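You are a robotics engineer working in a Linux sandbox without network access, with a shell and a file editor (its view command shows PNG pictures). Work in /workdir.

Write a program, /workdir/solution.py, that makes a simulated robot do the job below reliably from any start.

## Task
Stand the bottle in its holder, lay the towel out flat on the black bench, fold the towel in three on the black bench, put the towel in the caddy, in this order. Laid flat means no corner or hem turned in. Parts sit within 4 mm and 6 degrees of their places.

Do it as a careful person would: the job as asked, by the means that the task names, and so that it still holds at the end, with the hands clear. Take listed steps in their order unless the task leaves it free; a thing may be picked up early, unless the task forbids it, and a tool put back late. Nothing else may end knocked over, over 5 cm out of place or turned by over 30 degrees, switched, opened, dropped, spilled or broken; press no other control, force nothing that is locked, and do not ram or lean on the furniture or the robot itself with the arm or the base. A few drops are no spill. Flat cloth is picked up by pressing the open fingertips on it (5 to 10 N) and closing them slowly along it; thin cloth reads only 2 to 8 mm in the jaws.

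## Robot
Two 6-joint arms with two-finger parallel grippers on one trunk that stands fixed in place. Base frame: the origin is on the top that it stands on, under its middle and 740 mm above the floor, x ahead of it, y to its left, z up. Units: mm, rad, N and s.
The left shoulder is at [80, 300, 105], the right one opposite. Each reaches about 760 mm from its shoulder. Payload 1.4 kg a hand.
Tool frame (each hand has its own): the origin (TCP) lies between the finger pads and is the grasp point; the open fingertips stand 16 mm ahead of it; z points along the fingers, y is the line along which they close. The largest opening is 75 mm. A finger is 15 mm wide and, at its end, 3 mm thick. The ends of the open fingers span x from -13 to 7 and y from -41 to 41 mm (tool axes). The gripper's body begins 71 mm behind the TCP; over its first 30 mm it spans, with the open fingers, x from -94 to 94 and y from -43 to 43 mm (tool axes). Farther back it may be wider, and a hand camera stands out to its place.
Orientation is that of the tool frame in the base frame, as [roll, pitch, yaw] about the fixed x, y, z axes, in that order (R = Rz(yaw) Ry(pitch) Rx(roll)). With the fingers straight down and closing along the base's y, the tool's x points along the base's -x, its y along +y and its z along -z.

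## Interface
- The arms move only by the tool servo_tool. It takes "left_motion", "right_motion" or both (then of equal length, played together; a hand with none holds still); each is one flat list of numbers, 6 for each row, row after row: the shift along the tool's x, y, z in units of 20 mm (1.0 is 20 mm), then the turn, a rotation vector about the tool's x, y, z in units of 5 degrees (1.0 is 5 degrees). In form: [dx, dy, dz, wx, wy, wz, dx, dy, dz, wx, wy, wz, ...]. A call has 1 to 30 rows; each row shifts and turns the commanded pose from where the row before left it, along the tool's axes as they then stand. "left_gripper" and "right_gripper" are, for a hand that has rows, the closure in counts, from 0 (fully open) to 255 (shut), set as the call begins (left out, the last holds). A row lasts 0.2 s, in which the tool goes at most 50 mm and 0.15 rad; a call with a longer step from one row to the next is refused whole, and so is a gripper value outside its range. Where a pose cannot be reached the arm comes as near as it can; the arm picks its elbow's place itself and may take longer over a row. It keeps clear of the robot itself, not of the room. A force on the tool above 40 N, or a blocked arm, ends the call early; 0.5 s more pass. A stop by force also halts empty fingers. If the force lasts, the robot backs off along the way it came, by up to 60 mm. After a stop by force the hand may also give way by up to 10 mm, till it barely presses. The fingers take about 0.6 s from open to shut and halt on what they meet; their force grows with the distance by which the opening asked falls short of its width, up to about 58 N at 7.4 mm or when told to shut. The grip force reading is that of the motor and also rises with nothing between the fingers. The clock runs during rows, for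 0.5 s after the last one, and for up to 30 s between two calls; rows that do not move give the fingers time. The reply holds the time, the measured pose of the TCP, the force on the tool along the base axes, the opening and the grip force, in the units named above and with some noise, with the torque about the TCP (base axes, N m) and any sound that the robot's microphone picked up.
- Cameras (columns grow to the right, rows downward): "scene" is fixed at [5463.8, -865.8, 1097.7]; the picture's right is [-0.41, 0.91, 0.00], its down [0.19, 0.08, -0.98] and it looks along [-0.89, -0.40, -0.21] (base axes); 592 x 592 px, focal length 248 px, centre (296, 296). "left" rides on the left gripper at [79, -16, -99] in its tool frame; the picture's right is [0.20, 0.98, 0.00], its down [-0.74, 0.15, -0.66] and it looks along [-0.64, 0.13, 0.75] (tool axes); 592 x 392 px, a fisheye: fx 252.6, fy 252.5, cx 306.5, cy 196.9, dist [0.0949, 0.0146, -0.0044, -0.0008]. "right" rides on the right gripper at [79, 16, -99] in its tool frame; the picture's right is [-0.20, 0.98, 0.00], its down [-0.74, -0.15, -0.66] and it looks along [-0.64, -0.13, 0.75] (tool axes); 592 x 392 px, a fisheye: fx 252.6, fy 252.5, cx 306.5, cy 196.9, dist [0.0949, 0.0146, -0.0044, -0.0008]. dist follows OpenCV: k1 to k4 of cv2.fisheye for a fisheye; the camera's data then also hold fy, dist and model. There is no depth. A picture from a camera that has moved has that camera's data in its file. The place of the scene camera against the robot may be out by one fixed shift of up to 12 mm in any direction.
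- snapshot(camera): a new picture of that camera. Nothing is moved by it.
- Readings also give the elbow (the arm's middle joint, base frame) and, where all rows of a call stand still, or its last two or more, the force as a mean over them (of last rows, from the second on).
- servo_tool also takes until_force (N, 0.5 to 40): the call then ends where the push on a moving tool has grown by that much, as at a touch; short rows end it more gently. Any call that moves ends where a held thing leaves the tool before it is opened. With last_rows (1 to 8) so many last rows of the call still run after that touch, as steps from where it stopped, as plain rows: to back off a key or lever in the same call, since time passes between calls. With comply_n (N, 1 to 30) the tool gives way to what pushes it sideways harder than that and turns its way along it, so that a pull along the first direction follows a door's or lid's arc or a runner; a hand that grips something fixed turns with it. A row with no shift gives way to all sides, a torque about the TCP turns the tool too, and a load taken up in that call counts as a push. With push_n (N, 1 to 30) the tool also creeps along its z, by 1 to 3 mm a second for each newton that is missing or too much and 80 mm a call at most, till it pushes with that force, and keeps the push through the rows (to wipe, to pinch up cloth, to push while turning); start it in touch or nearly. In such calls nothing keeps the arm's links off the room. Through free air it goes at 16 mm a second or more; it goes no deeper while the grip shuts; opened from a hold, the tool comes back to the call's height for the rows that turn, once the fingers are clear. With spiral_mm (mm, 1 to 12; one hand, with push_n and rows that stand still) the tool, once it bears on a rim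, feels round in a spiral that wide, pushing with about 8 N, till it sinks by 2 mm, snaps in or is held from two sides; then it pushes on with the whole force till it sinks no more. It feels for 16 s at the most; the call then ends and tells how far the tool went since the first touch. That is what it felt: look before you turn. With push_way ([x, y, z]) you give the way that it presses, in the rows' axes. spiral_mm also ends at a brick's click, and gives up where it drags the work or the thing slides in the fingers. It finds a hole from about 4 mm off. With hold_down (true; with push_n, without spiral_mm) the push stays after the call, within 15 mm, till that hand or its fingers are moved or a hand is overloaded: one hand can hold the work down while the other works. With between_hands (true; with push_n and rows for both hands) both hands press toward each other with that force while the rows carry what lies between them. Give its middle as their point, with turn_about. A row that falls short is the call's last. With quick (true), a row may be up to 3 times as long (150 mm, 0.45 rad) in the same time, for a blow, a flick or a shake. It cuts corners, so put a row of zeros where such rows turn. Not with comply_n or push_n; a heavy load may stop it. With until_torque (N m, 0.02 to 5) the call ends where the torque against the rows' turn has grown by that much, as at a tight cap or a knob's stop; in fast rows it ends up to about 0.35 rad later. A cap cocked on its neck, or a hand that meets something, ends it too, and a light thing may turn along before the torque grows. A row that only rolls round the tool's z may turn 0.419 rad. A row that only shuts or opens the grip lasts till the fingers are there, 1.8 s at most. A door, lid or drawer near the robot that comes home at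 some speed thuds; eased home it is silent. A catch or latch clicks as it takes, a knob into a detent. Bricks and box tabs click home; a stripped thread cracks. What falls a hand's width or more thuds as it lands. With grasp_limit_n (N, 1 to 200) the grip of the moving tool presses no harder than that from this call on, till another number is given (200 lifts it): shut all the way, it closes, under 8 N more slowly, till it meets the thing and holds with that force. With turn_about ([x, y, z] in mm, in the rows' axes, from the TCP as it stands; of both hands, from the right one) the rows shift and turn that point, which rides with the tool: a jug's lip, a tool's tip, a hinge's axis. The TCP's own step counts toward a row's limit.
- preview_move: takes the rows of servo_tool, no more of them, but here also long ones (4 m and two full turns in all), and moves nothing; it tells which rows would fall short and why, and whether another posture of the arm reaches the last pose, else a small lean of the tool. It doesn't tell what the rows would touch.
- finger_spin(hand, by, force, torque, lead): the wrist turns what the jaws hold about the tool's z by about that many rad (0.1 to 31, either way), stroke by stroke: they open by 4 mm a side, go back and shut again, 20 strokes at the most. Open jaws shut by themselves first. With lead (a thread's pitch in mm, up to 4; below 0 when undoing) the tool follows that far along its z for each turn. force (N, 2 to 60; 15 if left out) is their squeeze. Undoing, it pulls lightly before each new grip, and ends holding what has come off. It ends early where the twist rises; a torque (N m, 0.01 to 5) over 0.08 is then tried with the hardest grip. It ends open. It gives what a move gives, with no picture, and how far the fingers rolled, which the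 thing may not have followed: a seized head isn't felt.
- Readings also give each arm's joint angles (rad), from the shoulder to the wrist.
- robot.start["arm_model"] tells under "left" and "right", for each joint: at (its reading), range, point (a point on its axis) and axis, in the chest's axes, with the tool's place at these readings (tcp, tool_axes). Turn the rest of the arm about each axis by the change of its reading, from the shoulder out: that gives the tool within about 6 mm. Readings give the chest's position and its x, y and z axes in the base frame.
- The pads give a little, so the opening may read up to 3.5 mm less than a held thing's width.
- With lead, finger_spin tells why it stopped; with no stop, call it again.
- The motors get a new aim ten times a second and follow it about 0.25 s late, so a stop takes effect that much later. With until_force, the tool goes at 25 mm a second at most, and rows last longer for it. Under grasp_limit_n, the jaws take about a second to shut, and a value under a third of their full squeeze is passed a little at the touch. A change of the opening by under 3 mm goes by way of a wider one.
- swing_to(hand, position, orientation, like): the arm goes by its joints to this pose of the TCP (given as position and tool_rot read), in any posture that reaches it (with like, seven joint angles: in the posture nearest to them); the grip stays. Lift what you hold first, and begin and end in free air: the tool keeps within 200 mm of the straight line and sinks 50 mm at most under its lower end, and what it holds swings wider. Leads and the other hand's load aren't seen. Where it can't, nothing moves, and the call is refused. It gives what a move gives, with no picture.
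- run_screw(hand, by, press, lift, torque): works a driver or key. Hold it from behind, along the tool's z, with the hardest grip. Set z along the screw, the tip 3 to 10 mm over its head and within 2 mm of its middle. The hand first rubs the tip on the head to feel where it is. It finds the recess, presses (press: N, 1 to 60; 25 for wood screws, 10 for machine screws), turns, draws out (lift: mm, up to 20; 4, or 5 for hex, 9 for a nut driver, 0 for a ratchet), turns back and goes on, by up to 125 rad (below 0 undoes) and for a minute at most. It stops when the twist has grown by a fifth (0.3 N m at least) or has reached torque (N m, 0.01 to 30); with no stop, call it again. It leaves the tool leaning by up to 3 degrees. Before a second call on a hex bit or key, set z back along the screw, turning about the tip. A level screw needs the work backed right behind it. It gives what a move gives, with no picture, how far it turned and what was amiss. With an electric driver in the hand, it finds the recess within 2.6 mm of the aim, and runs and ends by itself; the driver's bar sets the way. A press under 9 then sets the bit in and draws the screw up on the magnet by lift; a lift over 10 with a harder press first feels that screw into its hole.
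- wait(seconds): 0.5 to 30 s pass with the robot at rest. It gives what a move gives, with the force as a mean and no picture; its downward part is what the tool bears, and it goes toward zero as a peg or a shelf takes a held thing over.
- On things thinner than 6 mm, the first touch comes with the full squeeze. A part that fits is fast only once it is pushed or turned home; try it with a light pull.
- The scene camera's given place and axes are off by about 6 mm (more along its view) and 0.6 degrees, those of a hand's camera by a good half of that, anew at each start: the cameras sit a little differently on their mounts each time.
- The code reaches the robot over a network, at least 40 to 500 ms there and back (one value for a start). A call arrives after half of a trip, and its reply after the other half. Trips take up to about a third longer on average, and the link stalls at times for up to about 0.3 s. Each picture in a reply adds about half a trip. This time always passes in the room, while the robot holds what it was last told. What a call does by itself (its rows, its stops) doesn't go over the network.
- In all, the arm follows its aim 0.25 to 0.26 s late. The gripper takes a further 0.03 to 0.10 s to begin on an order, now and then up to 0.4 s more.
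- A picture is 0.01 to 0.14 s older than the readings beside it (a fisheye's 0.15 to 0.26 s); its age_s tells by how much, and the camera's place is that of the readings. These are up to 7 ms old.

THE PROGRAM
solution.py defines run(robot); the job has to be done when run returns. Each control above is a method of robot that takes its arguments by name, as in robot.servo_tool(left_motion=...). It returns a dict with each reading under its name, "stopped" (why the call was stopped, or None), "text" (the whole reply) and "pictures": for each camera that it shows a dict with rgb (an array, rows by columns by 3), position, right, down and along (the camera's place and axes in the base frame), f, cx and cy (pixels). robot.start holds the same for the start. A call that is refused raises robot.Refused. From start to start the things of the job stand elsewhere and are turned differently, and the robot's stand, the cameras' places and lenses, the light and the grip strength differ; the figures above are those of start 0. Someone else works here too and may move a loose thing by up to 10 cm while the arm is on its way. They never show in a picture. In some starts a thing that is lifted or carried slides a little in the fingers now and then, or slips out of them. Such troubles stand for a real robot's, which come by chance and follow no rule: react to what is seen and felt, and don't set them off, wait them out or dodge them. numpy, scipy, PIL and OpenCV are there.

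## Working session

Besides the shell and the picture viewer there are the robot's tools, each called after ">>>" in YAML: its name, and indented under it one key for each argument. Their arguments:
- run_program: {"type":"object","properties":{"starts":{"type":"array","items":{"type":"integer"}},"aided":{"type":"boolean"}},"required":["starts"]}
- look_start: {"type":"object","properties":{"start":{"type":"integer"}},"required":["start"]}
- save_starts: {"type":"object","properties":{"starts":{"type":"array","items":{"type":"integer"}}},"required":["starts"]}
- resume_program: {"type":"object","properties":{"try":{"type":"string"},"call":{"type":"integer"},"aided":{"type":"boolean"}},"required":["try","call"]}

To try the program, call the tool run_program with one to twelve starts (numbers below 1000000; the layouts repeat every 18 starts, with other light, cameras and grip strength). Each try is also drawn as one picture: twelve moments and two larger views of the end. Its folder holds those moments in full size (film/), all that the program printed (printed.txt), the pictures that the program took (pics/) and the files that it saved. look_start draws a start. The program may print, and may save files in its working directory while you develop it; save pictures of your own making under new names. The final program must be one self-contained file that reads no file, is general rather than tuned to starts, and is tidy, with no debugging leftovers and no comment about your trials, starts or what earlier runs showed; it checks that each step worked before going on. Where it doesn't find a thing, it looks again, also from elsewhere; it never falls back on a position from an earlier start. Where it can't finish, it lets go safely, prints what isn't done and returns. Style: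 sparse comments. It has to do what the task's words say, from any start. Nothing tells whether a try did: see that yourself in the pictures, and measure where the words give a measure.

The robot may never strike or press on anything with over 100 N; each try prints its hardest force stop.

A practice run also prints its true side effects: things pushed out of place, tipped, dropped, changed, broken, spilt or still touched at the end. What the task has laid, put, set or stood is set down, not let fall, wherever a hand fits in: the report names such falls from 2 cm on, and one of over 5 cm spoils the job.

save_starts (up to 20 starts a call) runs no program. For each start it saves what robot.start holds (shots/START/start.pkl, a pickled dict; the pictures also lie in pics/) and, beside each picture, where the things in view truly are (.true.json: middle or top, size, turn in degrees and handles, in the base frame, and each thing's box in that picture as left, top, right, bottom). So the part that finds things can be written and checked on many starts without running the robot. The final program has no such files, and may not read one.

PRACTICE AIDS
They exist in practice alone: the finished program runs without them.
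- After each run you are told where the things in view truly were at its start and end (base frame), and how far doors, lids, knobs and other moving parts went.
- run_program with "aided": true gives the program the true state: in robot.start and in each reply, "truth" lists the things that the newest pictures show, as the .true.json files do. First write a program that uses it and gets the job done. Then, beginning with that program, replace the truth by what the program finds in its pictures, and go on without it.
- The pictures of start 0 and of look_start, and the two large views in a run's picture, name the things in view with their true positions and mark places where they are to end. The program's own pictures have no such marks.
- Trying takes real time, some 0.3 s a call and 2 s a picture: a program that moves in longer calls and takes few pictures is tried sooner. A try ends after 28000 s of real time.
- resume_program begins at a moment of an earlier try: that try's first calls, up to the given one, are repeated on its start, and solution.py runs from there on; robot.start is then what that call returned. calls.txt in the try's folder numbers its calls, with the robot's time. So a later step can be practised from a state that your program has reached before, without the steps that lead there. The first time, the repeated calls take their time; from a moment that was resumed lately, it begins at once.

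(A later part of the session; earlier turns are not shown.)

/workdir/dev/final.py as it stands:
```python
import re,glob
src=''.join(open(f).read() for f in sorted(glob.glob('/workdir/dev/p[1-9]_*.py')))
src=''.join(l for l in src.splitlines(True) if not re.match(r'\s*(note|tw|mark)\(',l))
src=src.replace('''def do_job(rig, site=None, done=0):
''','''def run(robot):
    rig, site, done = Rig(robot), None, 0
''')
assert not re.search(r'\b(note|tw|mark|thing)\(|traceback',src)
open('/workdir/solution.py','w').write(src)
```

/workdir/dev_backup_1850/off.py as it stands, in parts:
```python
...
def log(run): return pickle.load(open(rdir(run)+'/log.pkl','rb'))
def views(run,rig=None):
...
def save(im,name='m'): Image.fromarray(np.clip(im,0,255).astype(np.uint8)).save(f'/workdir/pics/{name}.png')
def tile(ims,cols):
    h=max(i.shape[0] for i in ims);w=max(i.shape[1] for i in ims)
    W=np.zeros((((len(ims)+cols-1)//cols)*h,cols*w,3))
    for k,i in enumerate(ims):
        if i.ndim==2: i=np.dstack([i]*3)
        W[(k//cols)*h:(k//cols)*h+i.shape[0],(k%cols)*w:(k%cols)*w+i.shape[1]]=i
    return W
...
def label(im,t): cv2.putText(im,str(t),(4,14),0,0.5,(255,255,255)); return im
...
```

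View /workdir/pics/m.png

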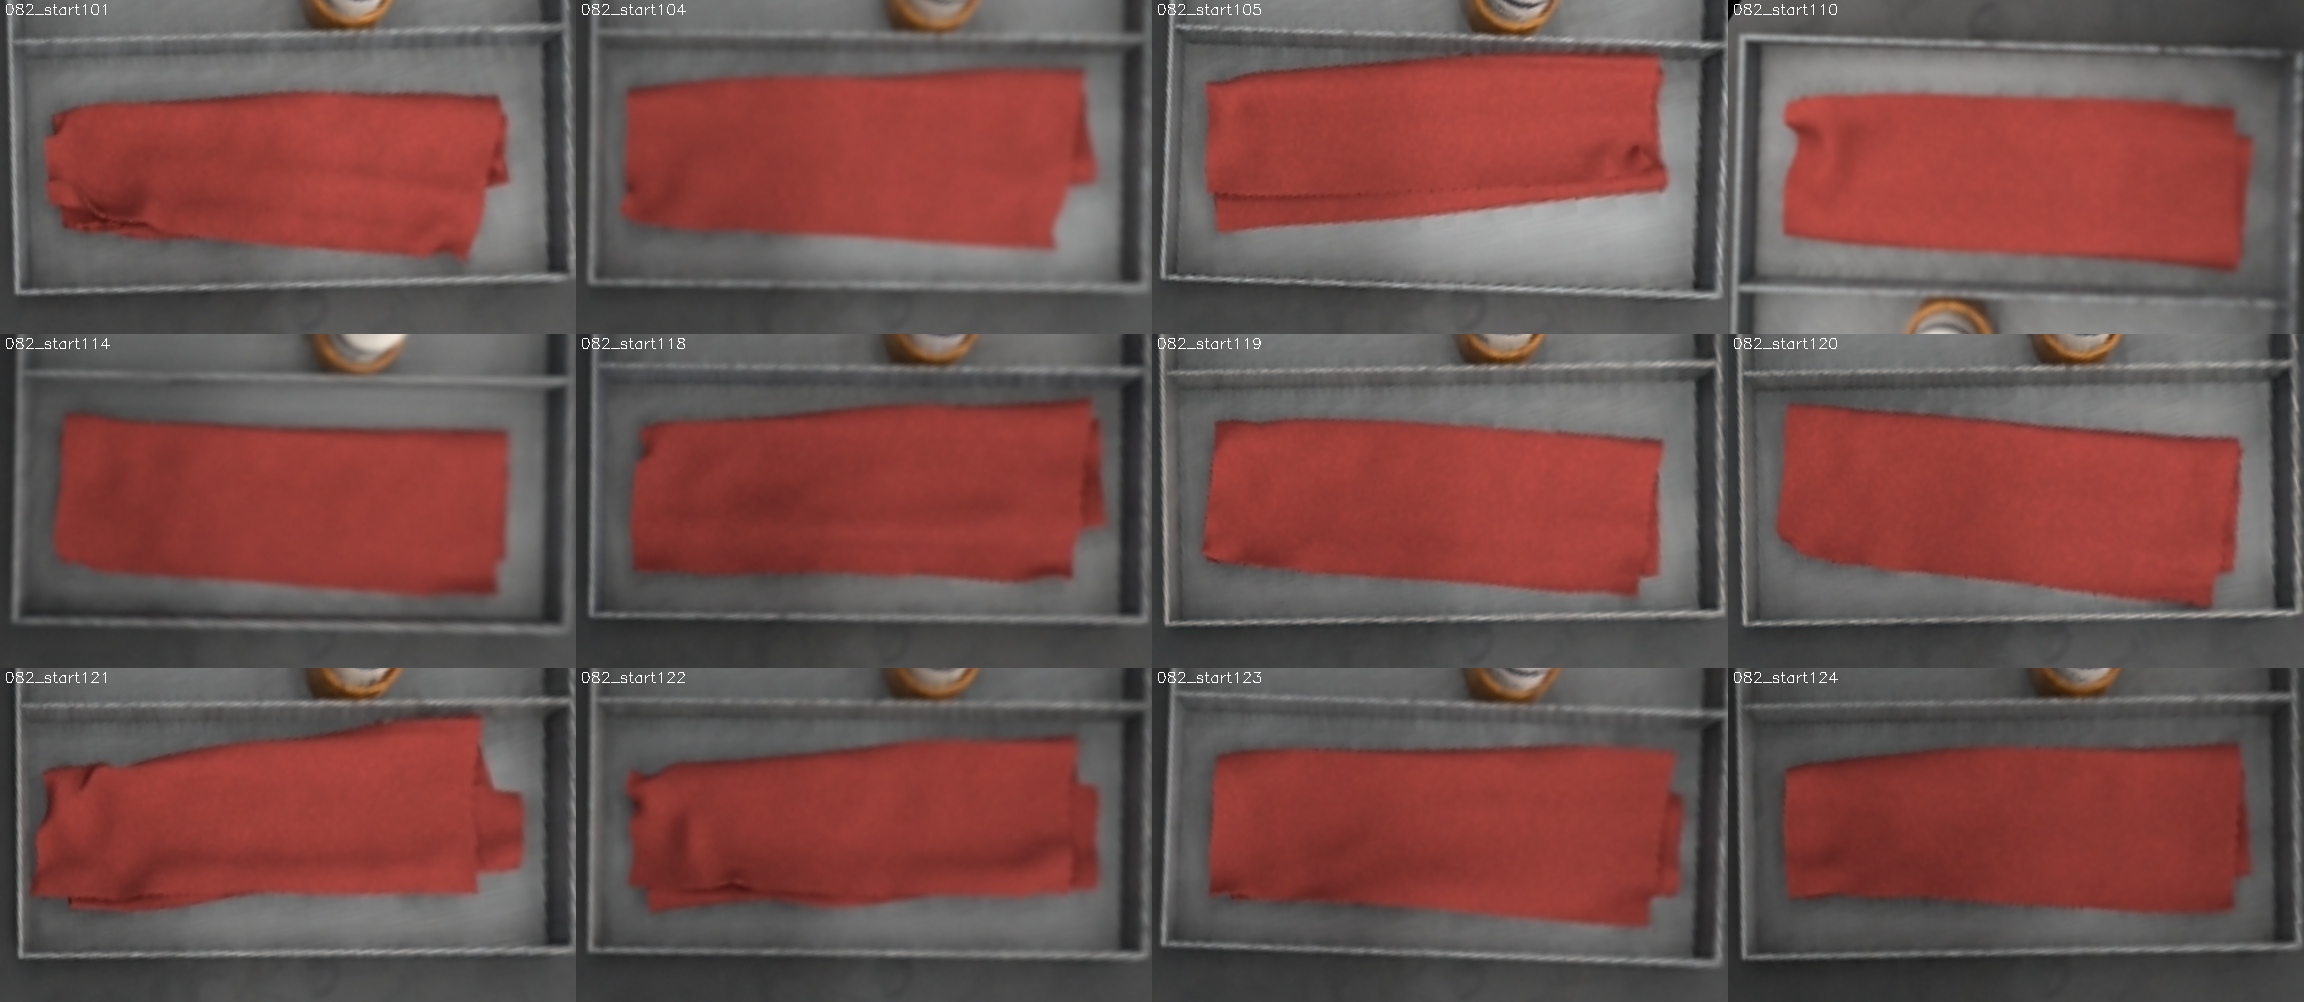

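```bash
cd /workdir/dev; grep -nE "" ../runs/082_start118/notes.txt | sed -n '/fold 2/,/ACT open/p' | head -70 | cut -c1-230
```

```text
86:#266 t=503.9 ACT fold 2
87:#270 t=512.0 corner left [414.2 135.6] [413.4 134. ]
88:#271 t=512.0 corner right [ 427.2 -150. ] [ 424.4 -151.6]
89:#274 t=518.4 pinched [1.6, 2.4]
90:#276 t=520.8 moved left [ 6.1 -1.6]
91:#276 t=520.8 aim TOWEL [[301, 141, 2], [349, 137, 49], [366, -150, 46], [315, -144, 11]] open 0.5 top 64.0
92:#277 t=520.8 moved right [ 6.1 -3.2]
93:#277 t=520.8 aim TOWEL [[301, 141, 2], [349, 137, 49], [366, -150, 46], [315, -144, 11]] open 0.5 top 64.0
94:#279 t=524.9 over TOWEL [[301, 141, 2], [247, 135, 24], [269, -149, 22], [315, -143, 11]] open 0.35 top 38.0
95:#286 t=541.4 look TOWEL [[302, 141, 2], [228, 134, 8], [240, -153, 21], [316, -144, 11]] open 0.36 top 21.0
96:#286 t=541.4 MARK look
97:#286 t=541.4 folded 2 101 2.3
98:#289 t=549.9 caddy [277.7 600.1] -0.8 0.09
99:#289 t=549.9 look TOWEL [[302, 141, 2], [228, 134, 8], [240, -153, 21], [316, -144, 11]] open 0.36 top 21.0
100:#289 t=549.9 MARK caddy
101:#289 t=549.9 folded 2 101 2.3
102:#289 t=549.9 ACT stow
103:#291 t=554.3 end -11.134229583360296 (np.float64(-54.857981064624624), np.float64(48.4259587312024))
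104:#293 t=556.1    [stopped] stopped in row 4 (left hand): the force on the tool passed its limit at 40 N (the readings are from after the stop); the commanded pose is now the measured one
105:#299 t=569.2 caddy [278.7 598.7] -1.3 0.083
106:#299 t=569.2 look TOWEL [[302, 141, 2], [228, 134, 8], [240, -153, 21], [316, -144, 11]] open 0.36 top 21.0
107:#299 t=569.2 MARK caddy
108:#303 t=577.6 look TOWEL [[302, 141, 2], [228, 134, 8], [240, -153, 21], [316, -144, 11]] open 0.36 top 21.0
109:#303 t=577.6 MARK look
110:#303 t=577.6 folded 2 101 2.3
111:#303 t=577.6 ACT stow
112:#305 t=582.8 end -11.151623250130505 (np.float64(-52.596416013186406), np.float64(50.89897991562201))
113:#308 t=589.6 pinched [2.0]
114:#309 t=594.2 lifted TOWEL [[301, 22, 332], [251, 45, 344], [204, 43, 88], [238, -40, 67]] open 0.11 top 356.0
115:#312 t=601.7 tail -66.0 -10.0 30.0 [277.9  12.9 342.7]
116:#315 t=614.5 hang TOWEL [[432, 623, 142], [426, 618, 351], [448, 653, 88], [517, 641, -5]] open 0.16 top 360.0
117:#316 t=614.5 holder [318.8 705.5   3.6] [320.1 707.8]
118:#317 t=616.6 aim [471.5 632.5 292. ] [471.4 634.4 295.1]
119:#317 t=616.6 aim TOWEL [[431, 633, 90], [420, 624, 304], [425, 651, 38], [506, 652, -57]] open 0.16 top 312.0
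120:#319 t=624.1 end [148.8 603.8  16. ] [152.5 604.6  18.9]
121:#319 t=624.1 in TOWEL [[347, 680, 8], [122, 576, 35], [381, 624, 5], [476, 606, 7]] open 0.52 top 65.0
122:#324 t=634.6 caddy [277.4 599.6] -0.5 0.07
123:#324 t=634.6 look TOWEL [[347, 680, 8], [111, 579, 15], [382, 624, 5], [476, 606, 7]] open 0.53 top 65.0
124:#324 t=634.6 MARK bay
125:#324 t=634.6 bay [-148.   -73.3] [198.6 114.4] 346 201 99
126:#324 t=634.6 ACT back
127:#328 t=647.4 pinched [2.5]
128:#331 t=660.5 lifted TOWEL [[388, 58, 114], [335, 40, 332], [314, 26, 100], [349, 5, 5]] open 0.13 top 348.0
129:#333 t=665.3 tail -84.0 4.0 0.0 [344.7  21.5 338.5]
130:#340 t=683.9 caddy [280.2 598.3] -1.0 0.082
131:#340 t=683.9 look TOWEL [[371, 80, 1], [310, 83, 31], [324, 34, 5], [346, 29, 3]] open 0.19 top 65.0
132:#340 t=683.9 MARK caddy
133:#344 t=692.0 look TOWEL [[371, 80, 1], [310, 83, 31], [324, 34, 5], [346, 29, 3]] open 0.19 top 65.0
134:#344 t=692.0 MARK look
135:#344 t=692.0 folded 2 47 None
136:#344 t=692.0 Traceback (most recent call last):
137:  File "solution.py", line 2053, in do_job
138:    step(rig, site)
139:    ~~~~^^^^^^^^^^^
140:  File "solution.py", line 2038, in stow
141:    raise Trouble("the towel does not lie folded in the caddy")
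142:<run_path>.Trouble: the towel does not lie folded in the caddy
143:
144:#350 t=705.4 look TOWEL [[371, 80, 1], [310, 83, 31], [324, 34, 5], [346, 29, 3]] open 0.19 top 65.0
145:#350 t=705.4 MARK look
146:#350 t=705.4 ACT open
198:#478 t=957.4 ACT fold 2
199:#482 t=965.5 corner left [374.  163.6] [373.4 162.8]
200:#483 t=965.5 corner right [ 404.9 -123.7] [ 402.5 -124.5]
201:#486 t=971.9 pinched [2.2, 2.1]
202:#488 t=974.3 moved left [10.7 -5.9]
203:#488 t=974.3 aim TOWEL [[312, 159, 44], [275, 147, 9], [320, -139, 7], [341, -123, 57]] open 0.46 top 72.0
204:#489 t=974.3 moved right [23.2 -7.9]
205:#489 t=974.3 aim TOWEL [[312, 159, 44], [275, 147, 9], [320, -139, 7], [341, -123, 57]] open 0.46 top 72.0
206:#491 t=977.8 over TOWEL [[226, 143, 19], [274, 148, 10], [318, -140, 7], [257, -139, 33]] open 0.34 top 44.0
```

```bash
cd /workdir/dev; grep -nE "" ../runs/082_start101/notes.txt | sed -n '/fold 2/,/ACT open/p' | head -50 | cut -c1-230; cat seq.py way.py off.py
```

```text
48:#155 t=325.0 ACT fold 2
49:#159 t=334.7 corner left [422.8 140.9] [421.5 140.7]
50:#160 t=334.7 corner right [ 407.4 -149.1] [ 405.5 -149.1]
51:#163 t=342.3 pinched [1.9, 1.7]
52:#165 t=345.0 moved left [16.9 -4.8]
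53:#165 t=345.0 aim TOWEL [[339, -153, 17], [359, 127, 14], [382, 134, 43], [357, -144, 56]] open 0.43 top 60.0
54:#166 t=345.0 moved right [20.4 -6.1]
55:#166 t=345.0 aim TOWEL [[339, -153, 17], [359, 127, 14], [382, 134, 43], [357, -145, 56]] open 0.43 top 60.0
56:#168 t=349.7 over TOWEL [[322, -157, 13], [354, 125, 18], [301, 136, 16], [273, -147, 29]] open 0.31 top 35.0
57:#175 t=362.9 look TOWEL [[327, -156, 16], [357, 125, 16], [286, 140, 18], [261, -145, 25]] open 0.32 top 25.0
58:#175 t=362.9 MARK look
59:#175 t=362.9 folded 2 92 1.7
60:#178 t=372.6 caddy [244.1 604.2] 1.0 0.091
61:#178 t=372.6 look TOWEL [[327, -156, 16], [357, 125, 16], [286, 140, 18], [261, -145, 25]] open 0.32 top 25.0
62:#178 t=372.6 MARK caddy
63:#178 t=372.6 folded 2 92 1.7
64:#178 t=372.6 ACT stow
65:#180 t=377.2 end -11.784667143513985 (np.float64(-48.89177961075169), np.float64(50.610213432735975))
66:#183 t=384.4 pinched [10.2]
67:#184 t=389.2 lifted TOWEL [[396, 35, 9], [342, 26, 247], [267, 12, 341], [347, 16, 77]] open 0.13 top 359.0
68:#186 t=394.2 tail -40.0 84.0 28.0 [299.3  15.6 343.9]
69:#189 t=407.3 hang TOWEL [[458, 667, 3], [443, 593, 202], [464, 532, 342], [447, 594, 69]] open 0.14 top 352.0
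70:#190 t=407.3 holder [283.2 711.3   3.9] [282.2 714.8]
71:#191 t=410.1 aim [436.5 585.5 292. ] [436.5 587.5 279.7]
72:#191 t=410.1 aim TOWEL [[470, 657, 1], [445, 527, 108], [456, 538, 286], [451, 592, 14]] open 0.13 top 298.0
73:#193 t=418.1 end [114.2 600.6  16. ] [116.4 599.7  16.9]
74:#193 t=418.1 in TOWEL [[469, 692, 28], [264, 524, 5], [131, 557, 23], [410, 588, 7]] open 0.41 top 49.0
75:#198 t=429.6 caddy [243.4 604.4] 1.0 0.08
76:#198 t=429.6 look TOWEL [[468, 694, 28], [264, 524, 5], [120, 558, 11], [411, 588, 7]] open 0.43 top 50.0
77:#198 t=429.6 MARK bay
78:#198 t=429.6 bay [-145.6  -64.6] [206.6 123.2] 378 152 92
79:#198 t=429.6 ACT back
80:#202 t=443.9 pinched [1.9]
81:#205 t=458.0 lifted TOWEL [[482, -8, 9], [286, 3, 149], [308, 22, 348], [321, 9, 56]] open 0.13 top 348.0
82:#207 t=463.1 tail -40.0 128.0 0.0 [340.9  18.6 338.7]
83:#214 t=483.4 caddy [254.6 603.8] 1.2 0.093
84:#214 t=483.4 look TOWEL [[465, -15, 21], [339, 63, 1], [272, 73, 19], [334, 52, 1]] open 0.24 top 50.0
85:#214 t=483.4 MARK caddy
86:#218 t=492.5 look TOWEL [[465, -15, 21], [339, 63, 1], [272, 73, 19], [334, 52, 1]] open 0.24 top 50.0
87:#218 t=492.5 MARK look
88:#218 t=492.5 folded 2 64 None
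89:#218 t=492.5 Traceback (most recent call last):
90:  File "solution.py", line 2053, in do_job
91:    step(rig, site)
92:    ~~~~^^^^^^^^^^^
93:  File "solution.py", line 2038, in stow
94:    raise Trouble("the towel does not lie folded in the caddy")
95:<run_path>.Trouble: the towel does not lie folded in the caddy
96:
97:#224 t=507.9 look TOWEL [[465, -15, 21], [339, 63, 1], [272, 73, 19], [334, 52, 1]] open 0.24 top 50.0
# seq.py step cols RUN_startN[:slice] ... : every look with the action that followed
from off import *
import re
ims=[]
for run in sys.argv[3:]:
    run,_,rng=run.partition(':'); txt=open(rdir(run)+'/notes.txt').read()
    acts={int(m[1]):m[2] for m in re.finditer(r'#(\d+) t=\S+ (?:ACT )?((?<=ACT ).*|DONE)',txt)}
    calls=[int(m[1]) for m in re.finditer(r'#(\d+) t=\S+ MARK look',txt)]
    for c in eval(f'calls[{rng or ":"}]'):
        try: o=load(run,c,light=True).site.views
        except Exception as e: print(run,c,e); continue
        T=Towel(o); im,px=fused(o,90,490,-200,200,float(sys.argv[1]))
        if 0.28<T.area<0.75 and acts.get(c,'').split()[:1] in (['fold'],['stow'],[]):
            S=Sheet(T,T.area*TOWEL); cv2.polylines(im,[np.array([px(c) for c in S.corners])],True,(0,200,0),1); cv2.putText(im,f'{T.area*TOWEL:.0f} m{S.misfit:.0f}',px(S.centre+[0,30]),0,0.45,(255,255,0))
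        elif T.area>0.6:
            S=Sheet(T); cv2.polylines(im,[np.array([px(c) for c in S.corners])],True,(0,200,0),1); done=[]
            for d,e,w in S.faults():
                if d>4 and all(norm(e-q)>70 for q in done): done.append(e); cv2.putText(im,f'{d:.0f}',px(e+unit(S.centre-e)*35+[0,8]),0,0.45,(255,255,0))
        ims.append(label(im,f"{run.split('start')[1]} #{c} "+' '.join(acts.get(c,'').split()[:2])))
save(tile(ims,int(sys.argv[2])))
from off import *
ims=[]
for run in [r for a in sys.argv[1:] for r in runs(a)]:
    ims+=[label(np.ascontiguousarray((v.rgb[20:300,170:592]*1.3).clip(0,255).astype(np.uint8)),f'{run} {v.i} {v.width}') for v in views(run)[-8:-1]]
    v=views(run)[-1]; ims.append((v.rgb[20:300,20:442]*1.3))
save(tile(ims,4))
import pickle,sys,glob,os,json
from PIL import Image
exec(open('/workdir/dev/p1_core.py').read())
for _f in sorted(glob.glob('/workdir/dev/p[2-9]_*.py')): exec(open(_f).read())
exec(open('/workdir/dev/devlib.py').read())
def rdir(run): return glob.glob(f'/workdir/runs/{run}')[0]
def load(run,call=None,light=False):
    d=rdir(run); call=call or max(int(f.split('_')[-1][:-4]) for f in glob.glob(d+'/state_*.pkl'))
    return _load(f'{d}/state_{call}.pkl',None,light)
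def log(run): return pickle.load(open(rdir(run)+'/log.pkl','rb'))
def views(run,rig=None):
    rig=rig or load(run); L=log(run); out=[]; now=L[0][2]
    for i,(n,k,r) in enumerate(L):
        if n=='snapshot':
            h=k['camera']
            if h in HANDS and h+'_joint angles' in now:
                v=View(r['pictures'][h],h,rig.arms[h],np.array(now[h+'_joint angles'])[JOINTS],now[h+'_gripper_width']); v.truth=r.get('truth'); v.i=i; v.width=now[h+'_gripper_width']; out.append(v)
        elif 'left_position' in r: now=r
    return out
def save(im,name='m'): Image.fromarray(np.clip(im,0,255).astype(np.uint8)).save(f'/workdir/pics/{name}.png')
def tile(ims,cols):
    h=max(i.shape[0] for i in ims);w=max(i.shape[1] for i in ims)
    W=np.zeros((((len(ims)+cols-1)//cols)*h,cols*w,3))
    for k,i in enumerate(ims):
        if i.ndim==2: i=np.dstack([i]*3)
        W[(k//cols)*h:(k//cols)*h+i.shape[0],(k%cols)*w:(k%cols)*w+i.shape[1]]=i
    return W
def topdown(v,x0=60,x1=480,y0=-230,y1=230,step=0.5,z=1.0,truth=True):
    G=grid(x0,x1,y0,y1,step,z); im=np.ascontiguousarray(v.sample(v.rgb,G)[::-1,::-1]).clip(0,255).astype(np.uint8)
    px=lambda p:(int((y1-step-p[1])/step),int((x1-step-p[0])/step))
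    for t in (getattr(v,'truth',None) or []) if truth else []:
        for c in t.get('own_corners',[]): cv2.circle(im,px(c),3,(0,255,0),1)
    return im
def fused(V,x0=60,x1=500,y0=-220,y1=220,step=0.8,gain=1.25):
    G=grid(x0,x1,y0,y1,step,1.5); t=0;W=0
    for v in V:
        w=(v.sample(shrunk(v.free,3),G)+1e-4)*(400*v.eye[2]/np.sum((G-v.eye)**2,2))**6; t=t+v.sample(v.rgb,G)*w[...,None]; W=W+w
    im=np.ascontiguousarray((gain*t/W[...,None])[::-1,::-1]).clip(0,255).astype(np.uint8)
    return im,(lambda p:(int((y1-step-p[1])/step),int((x1-step-p[0])/step)))
def overviews(run):
    V=views(run); return [(a,b) for a,b in zip(V,V[1:]) if b.i==a.i+1 and a.hand=='left' and b.hand=='right' and abs(a.read-OVERVIEW).max()<0.1 and abs(b.read-OVERVIEW).max()<0.1]
def label(im,t): cv2.putText(im,str(t),(4,14),0,0.5,(255,255,255)); return im
def runs(r): return sorted((os.path.basename(d) for d in glob.glob(f'/workdir/runs/{r}_start*')),key=lambda s:int(s.split('start')[1]))
```

```bash
cd /workdir/dev; cat > q.py <<'E'
from off import *
ims=[]
for run,lo,hi in (('082_start118',289,326),('082_start101',178,200)):
    for v in views(run):
        if lo<=v.i<=hi: ims.append(label(np.ascontiguousarray((v.rgb*1.2).clip(0,255).astype(np.uint8)),f'{run} {v.i} {v.hand}'))
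save(tile(ims,4))
L=log('082_start118')
for i in range(290,296):
    n,k,r=L[i]; print(i,n,{a:(np.round(np.reshape(b,(-1,6))*[20,20,20,5,5,5],1).tolist() if 'motion' in a else b) for a,b in k.items()}); print('   ',r.get('left_position'),r.get('left_ft_force'),r.get('left_joint angles'))
for i in range(305,309):
    n,k,r=L[i]; print(i,n,{a:(np.round(np.reshape(b,(-1,6))*[20,20,20,5,5,5],1).tolist() if 'motion' in a else b) for a,b in k.items()}); print('   ',r.get('left_position'),r.get('left_ft_force'),r.get('left_joint angles'))
E
python3 q.py
```

```text
290 servo_tool {'left_motion': [[-30.4, 3.4, 13.8, 0.5, -4.1, -5.9], [-31.4, -2.3, 13.8, 1.3, -3.8, -5.8], [-31.3, -7.9, 13.7, 1.9, -3.4, -5.7], [-30.1, -13.5, 13.6, 2.5, -2.8, -5.7], [-27.8, -18.7, 13.4, 3.0, -2.2, -5.7], [-24.6, -23.5, 13.2, 3.3, -1.4, -5.6], [-20.4, -27.4, 13.0, 3.4, -0.7, -5.6], [-15.6, -30.5, 12.8, 3.4, 0.1, -5.6], [-10.3, -32.6, 12.7, 3.2, 0.8, -5.6], [-4.7, -33.6, 12.7, 2.9, 1.5, -5.6], [0.9, -33.4, 12.7, 2.4, 2.1, -5.6], [6.3, -32.1, 12.8, 1.8, 2.6, -5.7], [11.3, -29.8, 13.1, 1.2, 3.0, -5.7], [15.6, -26.6, 13.4, 0.4, 3.1, -5.8], [19.1, -22.6, 13.9, -0.3, 3.2, -5.8], [0.0, 0.0, 0.0, 0.0, 0.0, 0.0]], 'left_gripper': 85}
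    [272.6, 133.0, 100.7] [1.4, 0.4, 1.9] [0.552, 0.154, 0.0, 1.763, 1.26, 1.548, 0.661]
291 snapshot {'camera': 'left'}
    None None None
292 servo_tool {'left_motion': [[-0.1, 0.2, 15.2, 1.8, 0.1, 0.0], [-0.0, 0.7, 15.3, 1.8, 0.1, 0.0], [-0.0, 1.2, 15.3, 1.8, 0.1, 0.0], [-0.0, 1.7, 15.3, 1.8, 0.1, 0.0], [0.0, 0.0, 0.0, 0.0, 0.0, 0.0]]}
    [267.3, 132.6, 36.8] [2.1, -2.4, 0.9] [0.504, 0.154, 0.0, 2.035, 0.939, 1.443, 0.618]
293 servo_tool {'left_motion': [[-1.5, 0.9, 9.4, 0.0, 0.0, -0.0], [-1.4, 1.0, 9.5, -0.0, 0.0, -0.0], [0.8, 8.2, 9.9, -2.2, 0.3, 0.0], [0.0, 0.0, 0.0, 0.0, 0.0, 0.0], [0.0, 0.0, 0.0, 0.0, 0.0, 0.0], [0.0, 0.0, 0.0, 0.0, 0.0, 0.0]]}
    [270.1, 132.0, 20.2] [0.1, 0.0, 0.3] [0.503, 0.182, 0.0, 2.072, 0.866, 1.445, 0.618]
294 servo_tool {'right_motion': [[0.0, 0.0, 0.0, 0.0, 0.0, 0.0], [0.0, 0.0, 0.0, 0.0, 0.0, 0.0], [0.0, 0.0, 0.0, 0.0, 0.0, 0.0], [0.0, 0.0, 0.0, 0.0, 0.0, 0.0]], 'right_gripper': 51, 'left_motion': [[0.0, 0.0, 0.0, 0.0, 0.0, 0.0], [0.0, 0.0, 0.0, 0.0, 0.0, 0.0], [0.0, 0.0, 0.0, 0.0, 0.0, 0.0], [0.0, 0.0, 0.0, 0.0, 0.0, 0.0]], 'left_gripper': 51}
    [271.2, 129.8, 20.8] [-0.2, -1.6, 0.0] [0.501, 0.182, 0.0, 2.068, 0.862, 1.435, 0.618]
295 servo_tool {'left_motion': [[0.1, -0.9, -13.8, 0.3, -0.1, -0.0], [0.2, -0.9, -13.7, 0.3, -0.0, -0.0], [0.2, -0.9, -13.7, 0.3, -0.0, -0.0], [1.0, -2.6, -19.3, 0.0, -0.0, 0.0], [1.0, -2.6, -19.3, 0.0, -0.0, 0.0], [1.1, -2.6, -19.2, 0.0, -0.0, 0.0], [1.1, -2.5, -19.2, 0.0, -0.0, 0.0], [1.1, -2.5, -19.2, -0.0, 0.0, -0.0]]}
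    [270.3, 133.5, 154.6] [-1.9, 0.4, -4.0] [0.492, 0.094, 0.0, 1.628, 1.401, 1.435, 0.609]
305 snapshot {'camera': 'left'}
    None None None
306 servo_tool {'left_motion': [[-0.7, 0.1, 15.2, 1.8, 0.1, 0.0], [-0.6, 0.7, 15.3, 1.8, 0.1, 0.0], [-0.6, 1.2, 15.3, 1.8, 0.1, 0.0], [-0.6, 1.7, 15.3, 1.8, 0.1, 0.0], [0.0, 0.0, 0.0, 0.0, 0.0, 0.0]]}
    [271.4, 132.2, 38.0] [3.0, -2.7, 1.1] [0.497, 0.157, 0.0, 2.023, 0.937, 1.44, 0.607]
307 servo_tool {'left_motion': [[-0.1, 1.6, 9.4, -0.0, 0.0, -0.0], [0.1, 1.7, 9.5, -0.0, 0.0, -0.0], [0.8, 8.1, 9.8, -2.2, 0.3, 0.0], [0.0, 0.0, 0.0, 0.0, 0.0, 0.0], [0.0, 0.0, 0.0, 0.0, 0.0, 0.0], [0.0, 0.0, 0.0, 0.0, 0.0, 0.0]]}
    [270.4, 134.0, 19.6] [-0.8, -0.8, 8.8] [0.497, 0.175, 0.0, 2.082, 0.857, 1.447, 0.606]
308 servo_tool {'grasp_limit_n': 200, 'left_motion': [[0.0, 0.0, 0.0, 0.0, 0.0, 0.0], [0.0, 0.0, 0.0, 0.0, 0.0, 0.0], [0.0, 0.0, 0.0, 0.0, 0.0, 0.0], [0.0, 0.0, 0.0, 0.0, 0.0, 0.0], [0.0, 0.0, 0.0, 0.0, 0.0, 0.0], [0.0, 0.0, 0.0, 0.0, 0.0, 0.0], [0.0, 0.0, 0.0, 0.0, 0.0, 0.0], [0.0, 0.0, 0.0, 0.0, 0.0, 0.0]], 'left_gripper': 255}
    [272.8, 134.4, 21.7] [0.2, 0.1, 10.5] [0.49, 0.168, 0.0, 2.08, 0.852, 1.442, 0.597]
```

View /workdir/pics/m.png

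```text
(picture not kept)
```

```bash
cd /workdir/dev; grep -nE "" ../runs/082_start101/notes.txt | sed -n '97,330p' | grep -vE "MARK|corner |stroked" | cut -c1-200 | head -150
```

```text
97:#224 t=507.9 look TOWEL [[465, -15, 21], [339, 63, 1], [272, 73, 19], [334, 52, 1]] open 0.24 top 50.0
99:#224 t=507.9 ACT open
100:#226 t=516.2 astray left [-1.6 -0.6  1.   1.1  1.8  0.1]
101:#226 t=516.2 astray right [-1.8 -1.1 -0.2  2.   1.6  0.2]
104:#230 t=519.7    [short] left hand out of reach, approached as far as the arm can: row 2 (row 2: the arm would meet the other arm; short by 4.0 mm and 0.0 rad)
105:#233 t=528.8 astray right [ 1.2 -0.9 10.  -8.5 -5.   0.3]
106:#240 t=542.2 look TOWEL [[440, -34, 21], [324, 54, 1], [257, 73, 16], [316, 42, 1]] open 0.24 top 49.0
108:#240 t=542.2 ACT open
111:#248 t=564.9 pinched [3.4, 2.8]
112:#252 t=578.5 laid straight 96 22
113:#252 t=578.5 laid TOWEL [[238, -96, 20], [301, 65, 4], [247, 102, 1], [240, -60, 1]] open 0.24 top 36.0
114:#258 t=590.3 look TOWEL [[241, -98, 19], [302, 63, 3], [247, 102, 1], [239, -62, 1]] open 0.26 top 44.0
116:#258 t=590.3 ACT open
119:#265 t=606.5 pinched [2.1, 2.3]
120:#269 t=620.3 laid flipped 90 24
121:#269 t=620.3 laid TOWEL [[342, -159, 1], [223, 29, 34], [234, 186, 7], [221, -75, 9]] open 0.4 top 35.0
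122:#276 t=637.8 look TOWEL [[342, -159, 1], [129, 35, 3], [234, 187, 7], [219, -75, 6]] open 0.46 top 34.0
124:#276 t=637.8 ACT open
127:#284 t=655.5 pinched [2.1, 2.1]
128:#290 t=673.2 laid straight 124 12
129:#290 t=673.2 laid TOWEL [[454, -158, 1], [187, -126, 20], [192, 130, 14], [396, 106, 7]] open 0.77 top 28.0
130:#296 t=685.1 look TOWEL [[454, -158, 1], [169, -130, 6], [173, 133, 17], [396, 106, 7]] open 0.85 top 25.0
132:#296 t=685.1 ACT again 56
133:#296 t=685.1 sides [21.5 18.9 56.2 56.2]
136:#304 t=702.3 pinched [1.9, 1.4]
137:#309 t=717.2 laid straight 132 10
138:#309 t=717.2 laid TOWEL [[468, -137, 1], [186, -134, 21], [188, 131, 16], [456, 155, 9]] open 0.94 top 27.0
139:#315 t=729.2 look TOWEL [[468, -137, 1], [177, -138, 13], [171, 131, 18], [456, 155, 9]] open 0.98 top 21.0
141:#315 t=729.2 ACT flatten 14 [161.1 138.4]
142:#324 t=746.2 look TOWEL [[468, -137, 1], [177, -138, 13], [166, 144, 11], [456, 155, 9]] open 0.99 top 14.0
144:#324 t=746.2 ACT flatten 9 [155.6 144.6]
145:#333 t=763.5 look TOWEL [[468, -137, 1], [177, -138, 13], [165, 144, 10], [456, 155, 9]] open 0.99 top 13.0
147:#333 t=763.5 ACT flat
148:#333 t=763.5 folded 0 290 5.4
149:#333 t=763.5 ACT fold 1
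152:#341 t=780.6 pinched [2.1, 2.1]
153:#343 t=783.0 moved left [-24.4  -5.8]
154:#343 t=783.0 aim TOWEL [[442, -142, 1], [234, -132, 56], [219, 134, 56], [432, 149, 9]] open 0.74 top 65.0
155:#344 t=783.0 moved right [-17.7  -6.3]
156:#344 t=783.0 aim TOWEL [[442, -142, 1], [234, -132, 56], [219, 134, 57], [432, 149, 9]] open 0.74 top 65.0
157:#347 t=786.6 more {'left': np.float64(0.0), 'right': np.float64(0.0)}
158:#348 t=789.1 over TOWEL [[450, -141, 1], [314, -142, 24], [292, 132, 27], [428, 149, 9]] open 0.66 top 31.0
159:#354 t=801.5 Traceback (most recent call last):
160:  File "solution.py", line 2053, in do_job
161:    step(rig, site)
162:    ~~~~^^^^^^^^^^^
163:  File "solution.py", line 1888, in fold_in_three
164:    fold(rig, site, 1)
165:    ~~~~^^^^^^^^^^^^^^
166:  File "solution.py", line 1882, in fold
167:    if folded(see_towel(rig, site), times):
168:              ~~~~~~~~~^^^^^^^^^^^
169:  File "solution.py", line 1458, in see_towel
170:    raise Trouble("the towel clings to the fingers")
171:<run_path>.Trouble: the towel clings to the fingers
172:
173:#380 t=874.8 look TOWEL [[378, 285, 1], [432, 211, 9], [287, 197, 32], [350, 201, 2]] open 0.28 top 43.0
175:#380 t=874.8 ACT open
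176:#380 t=874.8 drag [370.1 245.8]
178:#389 t=896.9    [short] left hand out of reach, approached as far as the arm can: row 4 (row 4: the arm would meet the other arm; short by 16.0 mm and 0.0 rad)
179:#391 t=900.6    [short] right hand out of reach, approached as far as the arm can: row 1 (row 1: the arm would meet the other arm; short by 24.0 mm and 0.07 rad)
180:#399 t=915.9 look TOWEL [[318, 77, 1], [364, -27, 3], [216, -43, 35], [282, -37, 2]] open 0.29 top 43.0
182:#399 t=915.9 ACT open
185:#407 t=938.4 pinched [2.5, 2.1]
186:#411 t=953.7 laid flipped 80 28
187:#411 t=953.7 laid TOWEL [[292, -70, 16], [328, 83, 14], [329, 129, 11], [289, -65, 5]] open 0.33 top 54.0
188:#418 t=966.6 look TOWEL [[301, -62, 19], [322, 87, 13], [323, 135, 11], [290, -62, 7]] open 0.37 top 55.0
190:#418 t=966.6 ACT open
193:#426 t=984.5 pinched [2.1, 2.6]
194:#432 t=1001.3 laid straight 136 9
195:#432 t=1001.3 laid TOWEL [[293, -128, 32], [271, 142, 1], [348, 109, 4], [265, -137, 23]] open 0.47 top 32.0
196:#438 t=1013.2 look TOWEL [[296, -125, 25], [272, 140, 1], [348, 108, 3], [270, -139, 25]] open 0.51 top 32.0
198:#438 t=1013.2 ACT open
199:#438 t=1013.2 drag [234.6  -0.3]
201:#449 t=1037.5 look TOWEL [[355, -128, 15], [335, 143, 1], [412, 111, 4], [344, -132, 7]] open 0.5 top 31.0
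203:#449 t=1037.5 ACT open
206:#457 t=1055.8 pinched [2.1, 3.2]
207:#461 t=1068.9 laid straight 147 9
208:#461 t=1068.9 laid TOWEL [[281, -113, 25], [192, 137, 31], [399, 24, 6], [257, -157, 6]] open 0.51 top 31.0
209:#467 t=1081.2 look TOWEL [[282, -110, 24], [205, 149, 16], [399, 26, 6], [261, -155, 6]] open 0.55 top 24.0
211:#467 t=1081.2 ACT open
214:#475 t=1099.7 pinched [2.3, 2.2]
215:#479 t=1114.7 laid flipped 113 16
216:#479 t=1114.7 laid TOWEL [[367, -66, 1], [192, 108, 33], [191, -118, 17], [384, -88, 1]] open 0.57 top 33.0
217:#486 t=1127.7 look TOWEL [[367, -66, 1], [152, 112, 13], [153, -119, 18], [384, -88, 1]] open 0.64 top 24.0
219:#486 t=1127.7 ACT again 145
220:#486 t=1127.7 sides [ 46.4  51.6 144.8 144.8]
223:#494 t=1144.5 pinched [2.5, 1.8]
224:#499 t=1159.5 laid straight 107 18
225:#499 t=1159.5 laid TOWEL [[324, 44, 1], [190, 109, 31], [190, -129, 31], [454, -126, 2]] open 0.68 top 41.0
226:#505 t=1171.4 look TOWEL [[324, 44, 1], [159, 106, 2], [161, -128, 10], [454, -126, 2]] open 0.73 top 41.0
228:#505 t=1171.4 ACT again 123
229:#505 t=1171.4 sides [ 39.7   5.5 123.1 123.1]
232:#513 t=1188.4 pinched [2.6, 2.3]
233:#517 t=1201.7 laid straight 114 16
234:#517 t=1201.7 laid TOWEL [[351, 80, 1], [190, 107, 17], [187, -117, 30], [453, -121, 3]] open 0.73 top 35.0
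235:#523 t=1213.8 look TOWEL [[351, 80, 1], [167, 103, 7], [164, -122, 15], [453, -121, 3]] open 0.79 top 33.0
237:#523 t=1213.8 ACT again 97
238:#523 t=1213.8 sides [50.1  6.7 96.8 96.8]
240:#537 t=1246.4 look TOWEL [[218, 40, 1], [201, -127, 7], [415, -150, 18], [435, 127, 2]] open 0.75 top 30.0
242:#537 t=1246.4 ACT wipe 46 [169.9 -81.7]
244:#550 t=1276.3 look TOWEL [[218, 40, 1], [191, -127, 8], [408, -155, 13], [435, 127, 2]] open 0.75 top 30.0
246:#550 t=1276.3 ACT wipe 38 [161.5 -85.7]
248:#563 t=1305.7 look TOWEL [[218, 40, 1], [188, -126, 8], [405, -156, 13], [435, 127, 2]] open 0.75 top 30.0
250:#563 t=1305.7 ACT again 38
251:#563 t=1305.7 sides [80.  48.3 27.5 80. ]
254:#571 t=1323.0 pinched [1.9, 2.4]
255:#576 t=1337.2 laid flipped 139 9
256:#576 t=1337.2 laid TOWEL [[454, 130, 1], [430, -158, 10], [190, -153, 6], [190, 140, 8]] open 0.88 top 24.0
257:#583 t=1350.2 look TOWEL [[454, 130, 1], [431, -158, 10], [156, -148, 17], [179, 140, 17]] open 0.95 top 17.0
259:#583 t=1350.2 ACT flatten 11 [ 423.7 -150.6]
260:#592 t=1370.9 look TOWEL [[454, 130, 1], [431, -160, 7], [156, -148, 17], [179, 140, 17]] open 0.95 top 17.0
262:#592 t=1370.9 ACT flatten 11 [371.6 132. ]
263:#601 t=1388.7 look TOWEL [[454, 129, 1], [431, -160, 7], [156, -148, 17], [181, 140, 17]] open 0.94 top 17.0
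265:#601 t=1388.7 ACT flat
266:#601 t=1388.7 folded 0 281 8.3
267:#601 t=1388.7 ACT fold 1
270:#609 t=1406.1 pinched [1.8, 2.6]
271:#611 t=1408.5 moved left [-24.4  -5.8]
272:#611 t=1408.5 aim TOWEL [[432, 125, 1], [406, -165, 6], [214, -149, 63], [232, 113, 67]] open 0.71 top 67.0
273:#612 t=1408.5 moved right [-17.1  -5.2]
274:#612 t=1408.5 aim TOWEL [[432, 125, 1], [406, -165, 6], [214, -149, 63], [232, 113, 67]] open 0.71 top 67.0
275:#615 t=1412.2 more {'left': np.float64(0.0), 'right': np.float64(0.0)}
276:#616 t=1414.9 over TOWEL [[430, 126, 1], [408, -165, 7], [284, -163, 28], [301, 105, 36]] open 0.64 top 39.0
277:#622 t=1427.3 look TOWEL [[430, 126, 1], [408, -165, 7], [303, -155, 23], [255, 116, 25]] open 0.64 top 25.0
279:#622 t=1427.3 folded 1 187 5.9
280:#622 t=1427.3 folded 1 187 5.9
281:#622 t=1427.3 ACT fold 2
284:#630 t=1444.7 pinched [1.9, 2.1]
285:#632 t=1447.4 moved left [13.  -7.3]
286:#632 t=1447.4 aim TOWEL [[369, 125, 42], [348, -155, 54], [333, -157, 28], [267, 110, 21]] open 0.41 top 62.0
287:#633 t=1447.4 moved right [21.6 -8.3]
288:#633 t=1447.4 aim TOWEL [[369, 125, 42], [348, -155, 54], [333, -157, 28], [267, 110, 21]] open 0.41 top 62.0
289:#635 t=1452.2 over TOWEL [[292, 118, 17], [276, -159, 29], [294, -171, 11], [264, 107, 18]] open 0.32 top 35.0
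290:#642 t=1470.0 look TOWEL [[277, 120, 26], [255, -158, 14], [296, -171, 15], [263, 107, 15]] open 0.32 top 26.0
292:#642 t=1470.0 folded 2 94 3.4
293:#645 t=1479.8 caddy [253. 605.] 1.5 0.094
294:#645 t=1479.8 look TOWEL [[277, 120, 26], [255, -158, 14], [296, -171, 15], [263, 107, 15]] open 0.32 top 26.0
296:#645 t=1479.8 folded 2 94 3.4
297:#645 t=1479.8 ACT stow
298:#647 t=1484.7 end -10.516378385982605 (np.float64(-51.9119523664014), np.float64(51.42404917523352))
299:#650 t=1492.0 pinched [3.2]
300:#651 t=1496.8 lifted TOWEL [[293, 13, 356], [254, -18, 98], [297, -30, 73], [267, 13, 345]] open 0.07 top 358.0
301:#653 t=1501.8 tail -52.0 44.0 56.0 [292.5   2.3 341.6]
302:#656 t=1515.4 hang TOWEL [[445, 594, 357], [486, 541, 111], [503, 580, 85], [451, 568, 353]] open 0.07 top 362.0
303:#657 t=1515.4 holder [290.1 711.2   3.8] [290.1 716. ]
304:#658 t=1518.1 aim [444.9 614.  292. ] [445.2 615.2 291.7]
305:#658 t=1518.1 aim TOWEL [[447, 597, 308], [488, 547, 56], [505, 586, 30], [453, 572, 305]] open 0.07 top 311.0
306:#660 t=1526.2 end [123.1 601.8  16. ] [123.1 601.2  17.8]
307:#660 t=1526.2 in TOWEL [[144, 589, 44], [388, 534, 15], [413, 591, 13], [145, 565, 38]] open 0.31 top 47.0
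```

```bash
cd /workdir/runs; for d in 07[1-9]_start* 08*_start*; do [ -f $d/notes.txt ] && awk -v d=$d '/ACT stow|ACT back/{s=$4;w=""} /pinched \[[0-9.]+\]/{w=$4} / bay \[/{if(s!=""){print d,s,w,$(NF-2),$(NF-1),$NF; s=""}}' $d/notes.txt; done | sort -k3 -V | awk '{print}' | column -c 200
```

```text
bash: column: command not found
```

```bash
cd /workdir/runs; for d in 07[1-9]_start* 08*_start*; do [ -f $d/notes.txt ] && awk -v d=$d '/ACT stow|ACT back/{s=$4;w=""} /pinched \[[0-9.]+\]/{w=$4} / bay \[/{if(s!=""){print w,d,s,$(NF-2),$(NF-1),$NF; s=""}}' $d/notes.txt; done | sort -V | paste - - 
```

```text
[2.0] 078_start110 back 295 123 35	[2.0] 078_start110 back 298 121 31
[2.0] 082_start118 stow 346 201 99	[2.1] 082_start110 stow 306 106 18
[2.3] 078_start114 stow 305 138 29	[2.7] 078_start110 back 297 121 33
[2.7] 082_start123 stow 309 115 21	[2.8] 078_start117 stow 302 104 20
[2.8] 082_start124 stow 305 109 14	[2.9] 071_start22 stow -52.4] [148.2 74.7]
[2.9] 078_start100 stow 307 100 13	[2.9] 078_start110 back 288 115 33
[2.9] 078_start116 stow 297 100 16	[2.9] 082_start104 stow 309 116 28
[2.9] 082_start118 stow 310 117 24	[2.9] 082_start119 stow 297 103 13
[3.0] 071_start8 stow -40.8] [135.8 79.3]	[3.0] 078_start110 stow 310 126 37
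[3.0] 082_start120 stow 301 109 20	[3.1] 078_start112 stow 302 102 11
[3.1] 082_start105 stow 303 102 11	[3.2] 071_start11 stow -52.4] [148.8 59.9]
[3.2] 078_start101 stow 303 108 21	[3.2] 078_start113 stow 301 107 20
[3.2] 082_start101 stow 303 105 23	[3.2] 082_start114 stow 295 108 14
[3.3] 078_start110 back 286 115 35	[3.3] 082_start121 back 324 116 27
[3.4] 078_start110 back 280 115 32	[3.4] 078_start110 back 287 115 37
[3.5] 071_start13 stow [142.2 58. ]	[3.5] 078_start110 back 285 116 41
[3.5] 078_start110 back 296 118 33	[3.5] 078_start115 stow 307 115 20
[3.6] 071_start14 stow -44.5] [136. 58.]	[3.6] 071_start15 stow [148.2 61. ]
[3.7] 071_start6 stow -32.] [142.4 71.5]	[3.8] 078_start110 back 287 115 36
[3.9] 078_start110 back 288 115 33	[4.1] 078_start106 stow 294 102 5
[4.3] 078_start110 back 291 115 38	[4.4] 078_start110 back 293 117 38
[4.5] 071_start20 stow [148.2 35. ]	[4.6] 071_start10 stow -40.8] [142.4 65.3]
[4.8] 078_start114 back 304 126 21	[5.2] 071_start21 stow -53.9] [136.4 51.7]
[5.6] 071_start18 stow -63.9] [145.1 43.6]	[6.2] 078_start104 stow 299 101 11
[7.8] 082_start122 stow 309 104 15	[8.1] 078_start110 back 291 117 37
[8.2] 071_start7 stow ] [141. 58.]	[8.2] 078_start110 back 288 115 29
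[9.0] 078_start110 back 291 117 39	[9.3] 082_start121 stow 316 122 32
[10.2] 082_start101 stow 378 152 92	
```

```bash
cd /workdir/dev; python3 final.py; python3 -m py_compile ../solution.py; awk 'length>120' ../solution.py | wc -l; wc -l ../solution.py; grep -n "#" ../solution.py | cut -c1-150; python3 -m pyflakes ../solution.py 2>&1 | head
```

```text
0
2032 ../solution.py
22:# ---------------------------------------------------------------- geometry
79:    # Balls round the open hand as (x, y, z, radius), from the fingertips in tool axes.
88:        self.limits[4] = 25 * DEG, 155 * DEG  # the wrist is singular at the ends of this joint's range
97:        self.tint = np.ones(3, np.float32)  # gains that take the colour cast out of the camera
98:        self.errors = np.zeros(18)  # joint offsets; the camera's shift and turn; the base's shift and turn
170:# ---------------------------------------------------------------- pictures
175:    # The fingers and the body in the left camera, with a margin, as (shut, open); mirrored for the right one.
255:# ---------------------------------------------------------------- self-calibration
359:# ---------------------------------------------------------------- motion
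376:        self.sent = {hand: self.read(hand) for hand in HANDS}  # joint readings last asked for
377:        self.adrift = set(HANDS)  # hands whose commanded pose is only roughly known
378:        self.laden = set()  # hands that have pinched the towel
535:# Postures, as joint angles of either arm.
569:# ---------------------------------------------------------------- finding the hard things
630:    # Edge points as (height, radius, angle from the side facing the camera, the way into the blue).
809:        self.axes = np.array([way(wrapped(yaw, np.pi) + k * np.pi / 2) for k in (0, 1)])  # along the bay, and across
827:# ---------------------------------------------------------------- seeing the towel
831:Gap = namedtuple("Gap", "depth edge inward")  # how far the cloth falls short of a point, where it ends, the way there
955:        self.corners = self.point(np.array([[-1, 1], [-1, -1], [1, -1], [1, 1]]) * self.half)  # from the near left
994:# ---------------------------------------------------------------- the work place
1063:# ---------------------------------------------------------------- the bottle
1362:# ---------------------------------------------------------------- handling cloth
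1548:    rig.grip(dict.fromkeys(tracks, 30), 2)  # cloth can wedge itself between shut fingers
1553:# ---------------------------------------------------------------- laying the towel flat
1744:            if misses == 3:  # left as it lies, the towel would lead to the same miss again
1761:# ---------------------------------------------------------------- folding and stowing
1764:# The hand's way into the caddy, as (way ahead of the large bay's middle, height, tilt in degrees).
1767:DEPTHS = [(280, 305), (180, 214), (85, 116)]  # of the towel when flat, folded once and folded twice
2009:# ---------------------------------------------------------------- the job
2028:            if done and not site.in_caddy:  # after a setback on the bench, the towel is laid out anew
python3.13: No module named pyflakes
```

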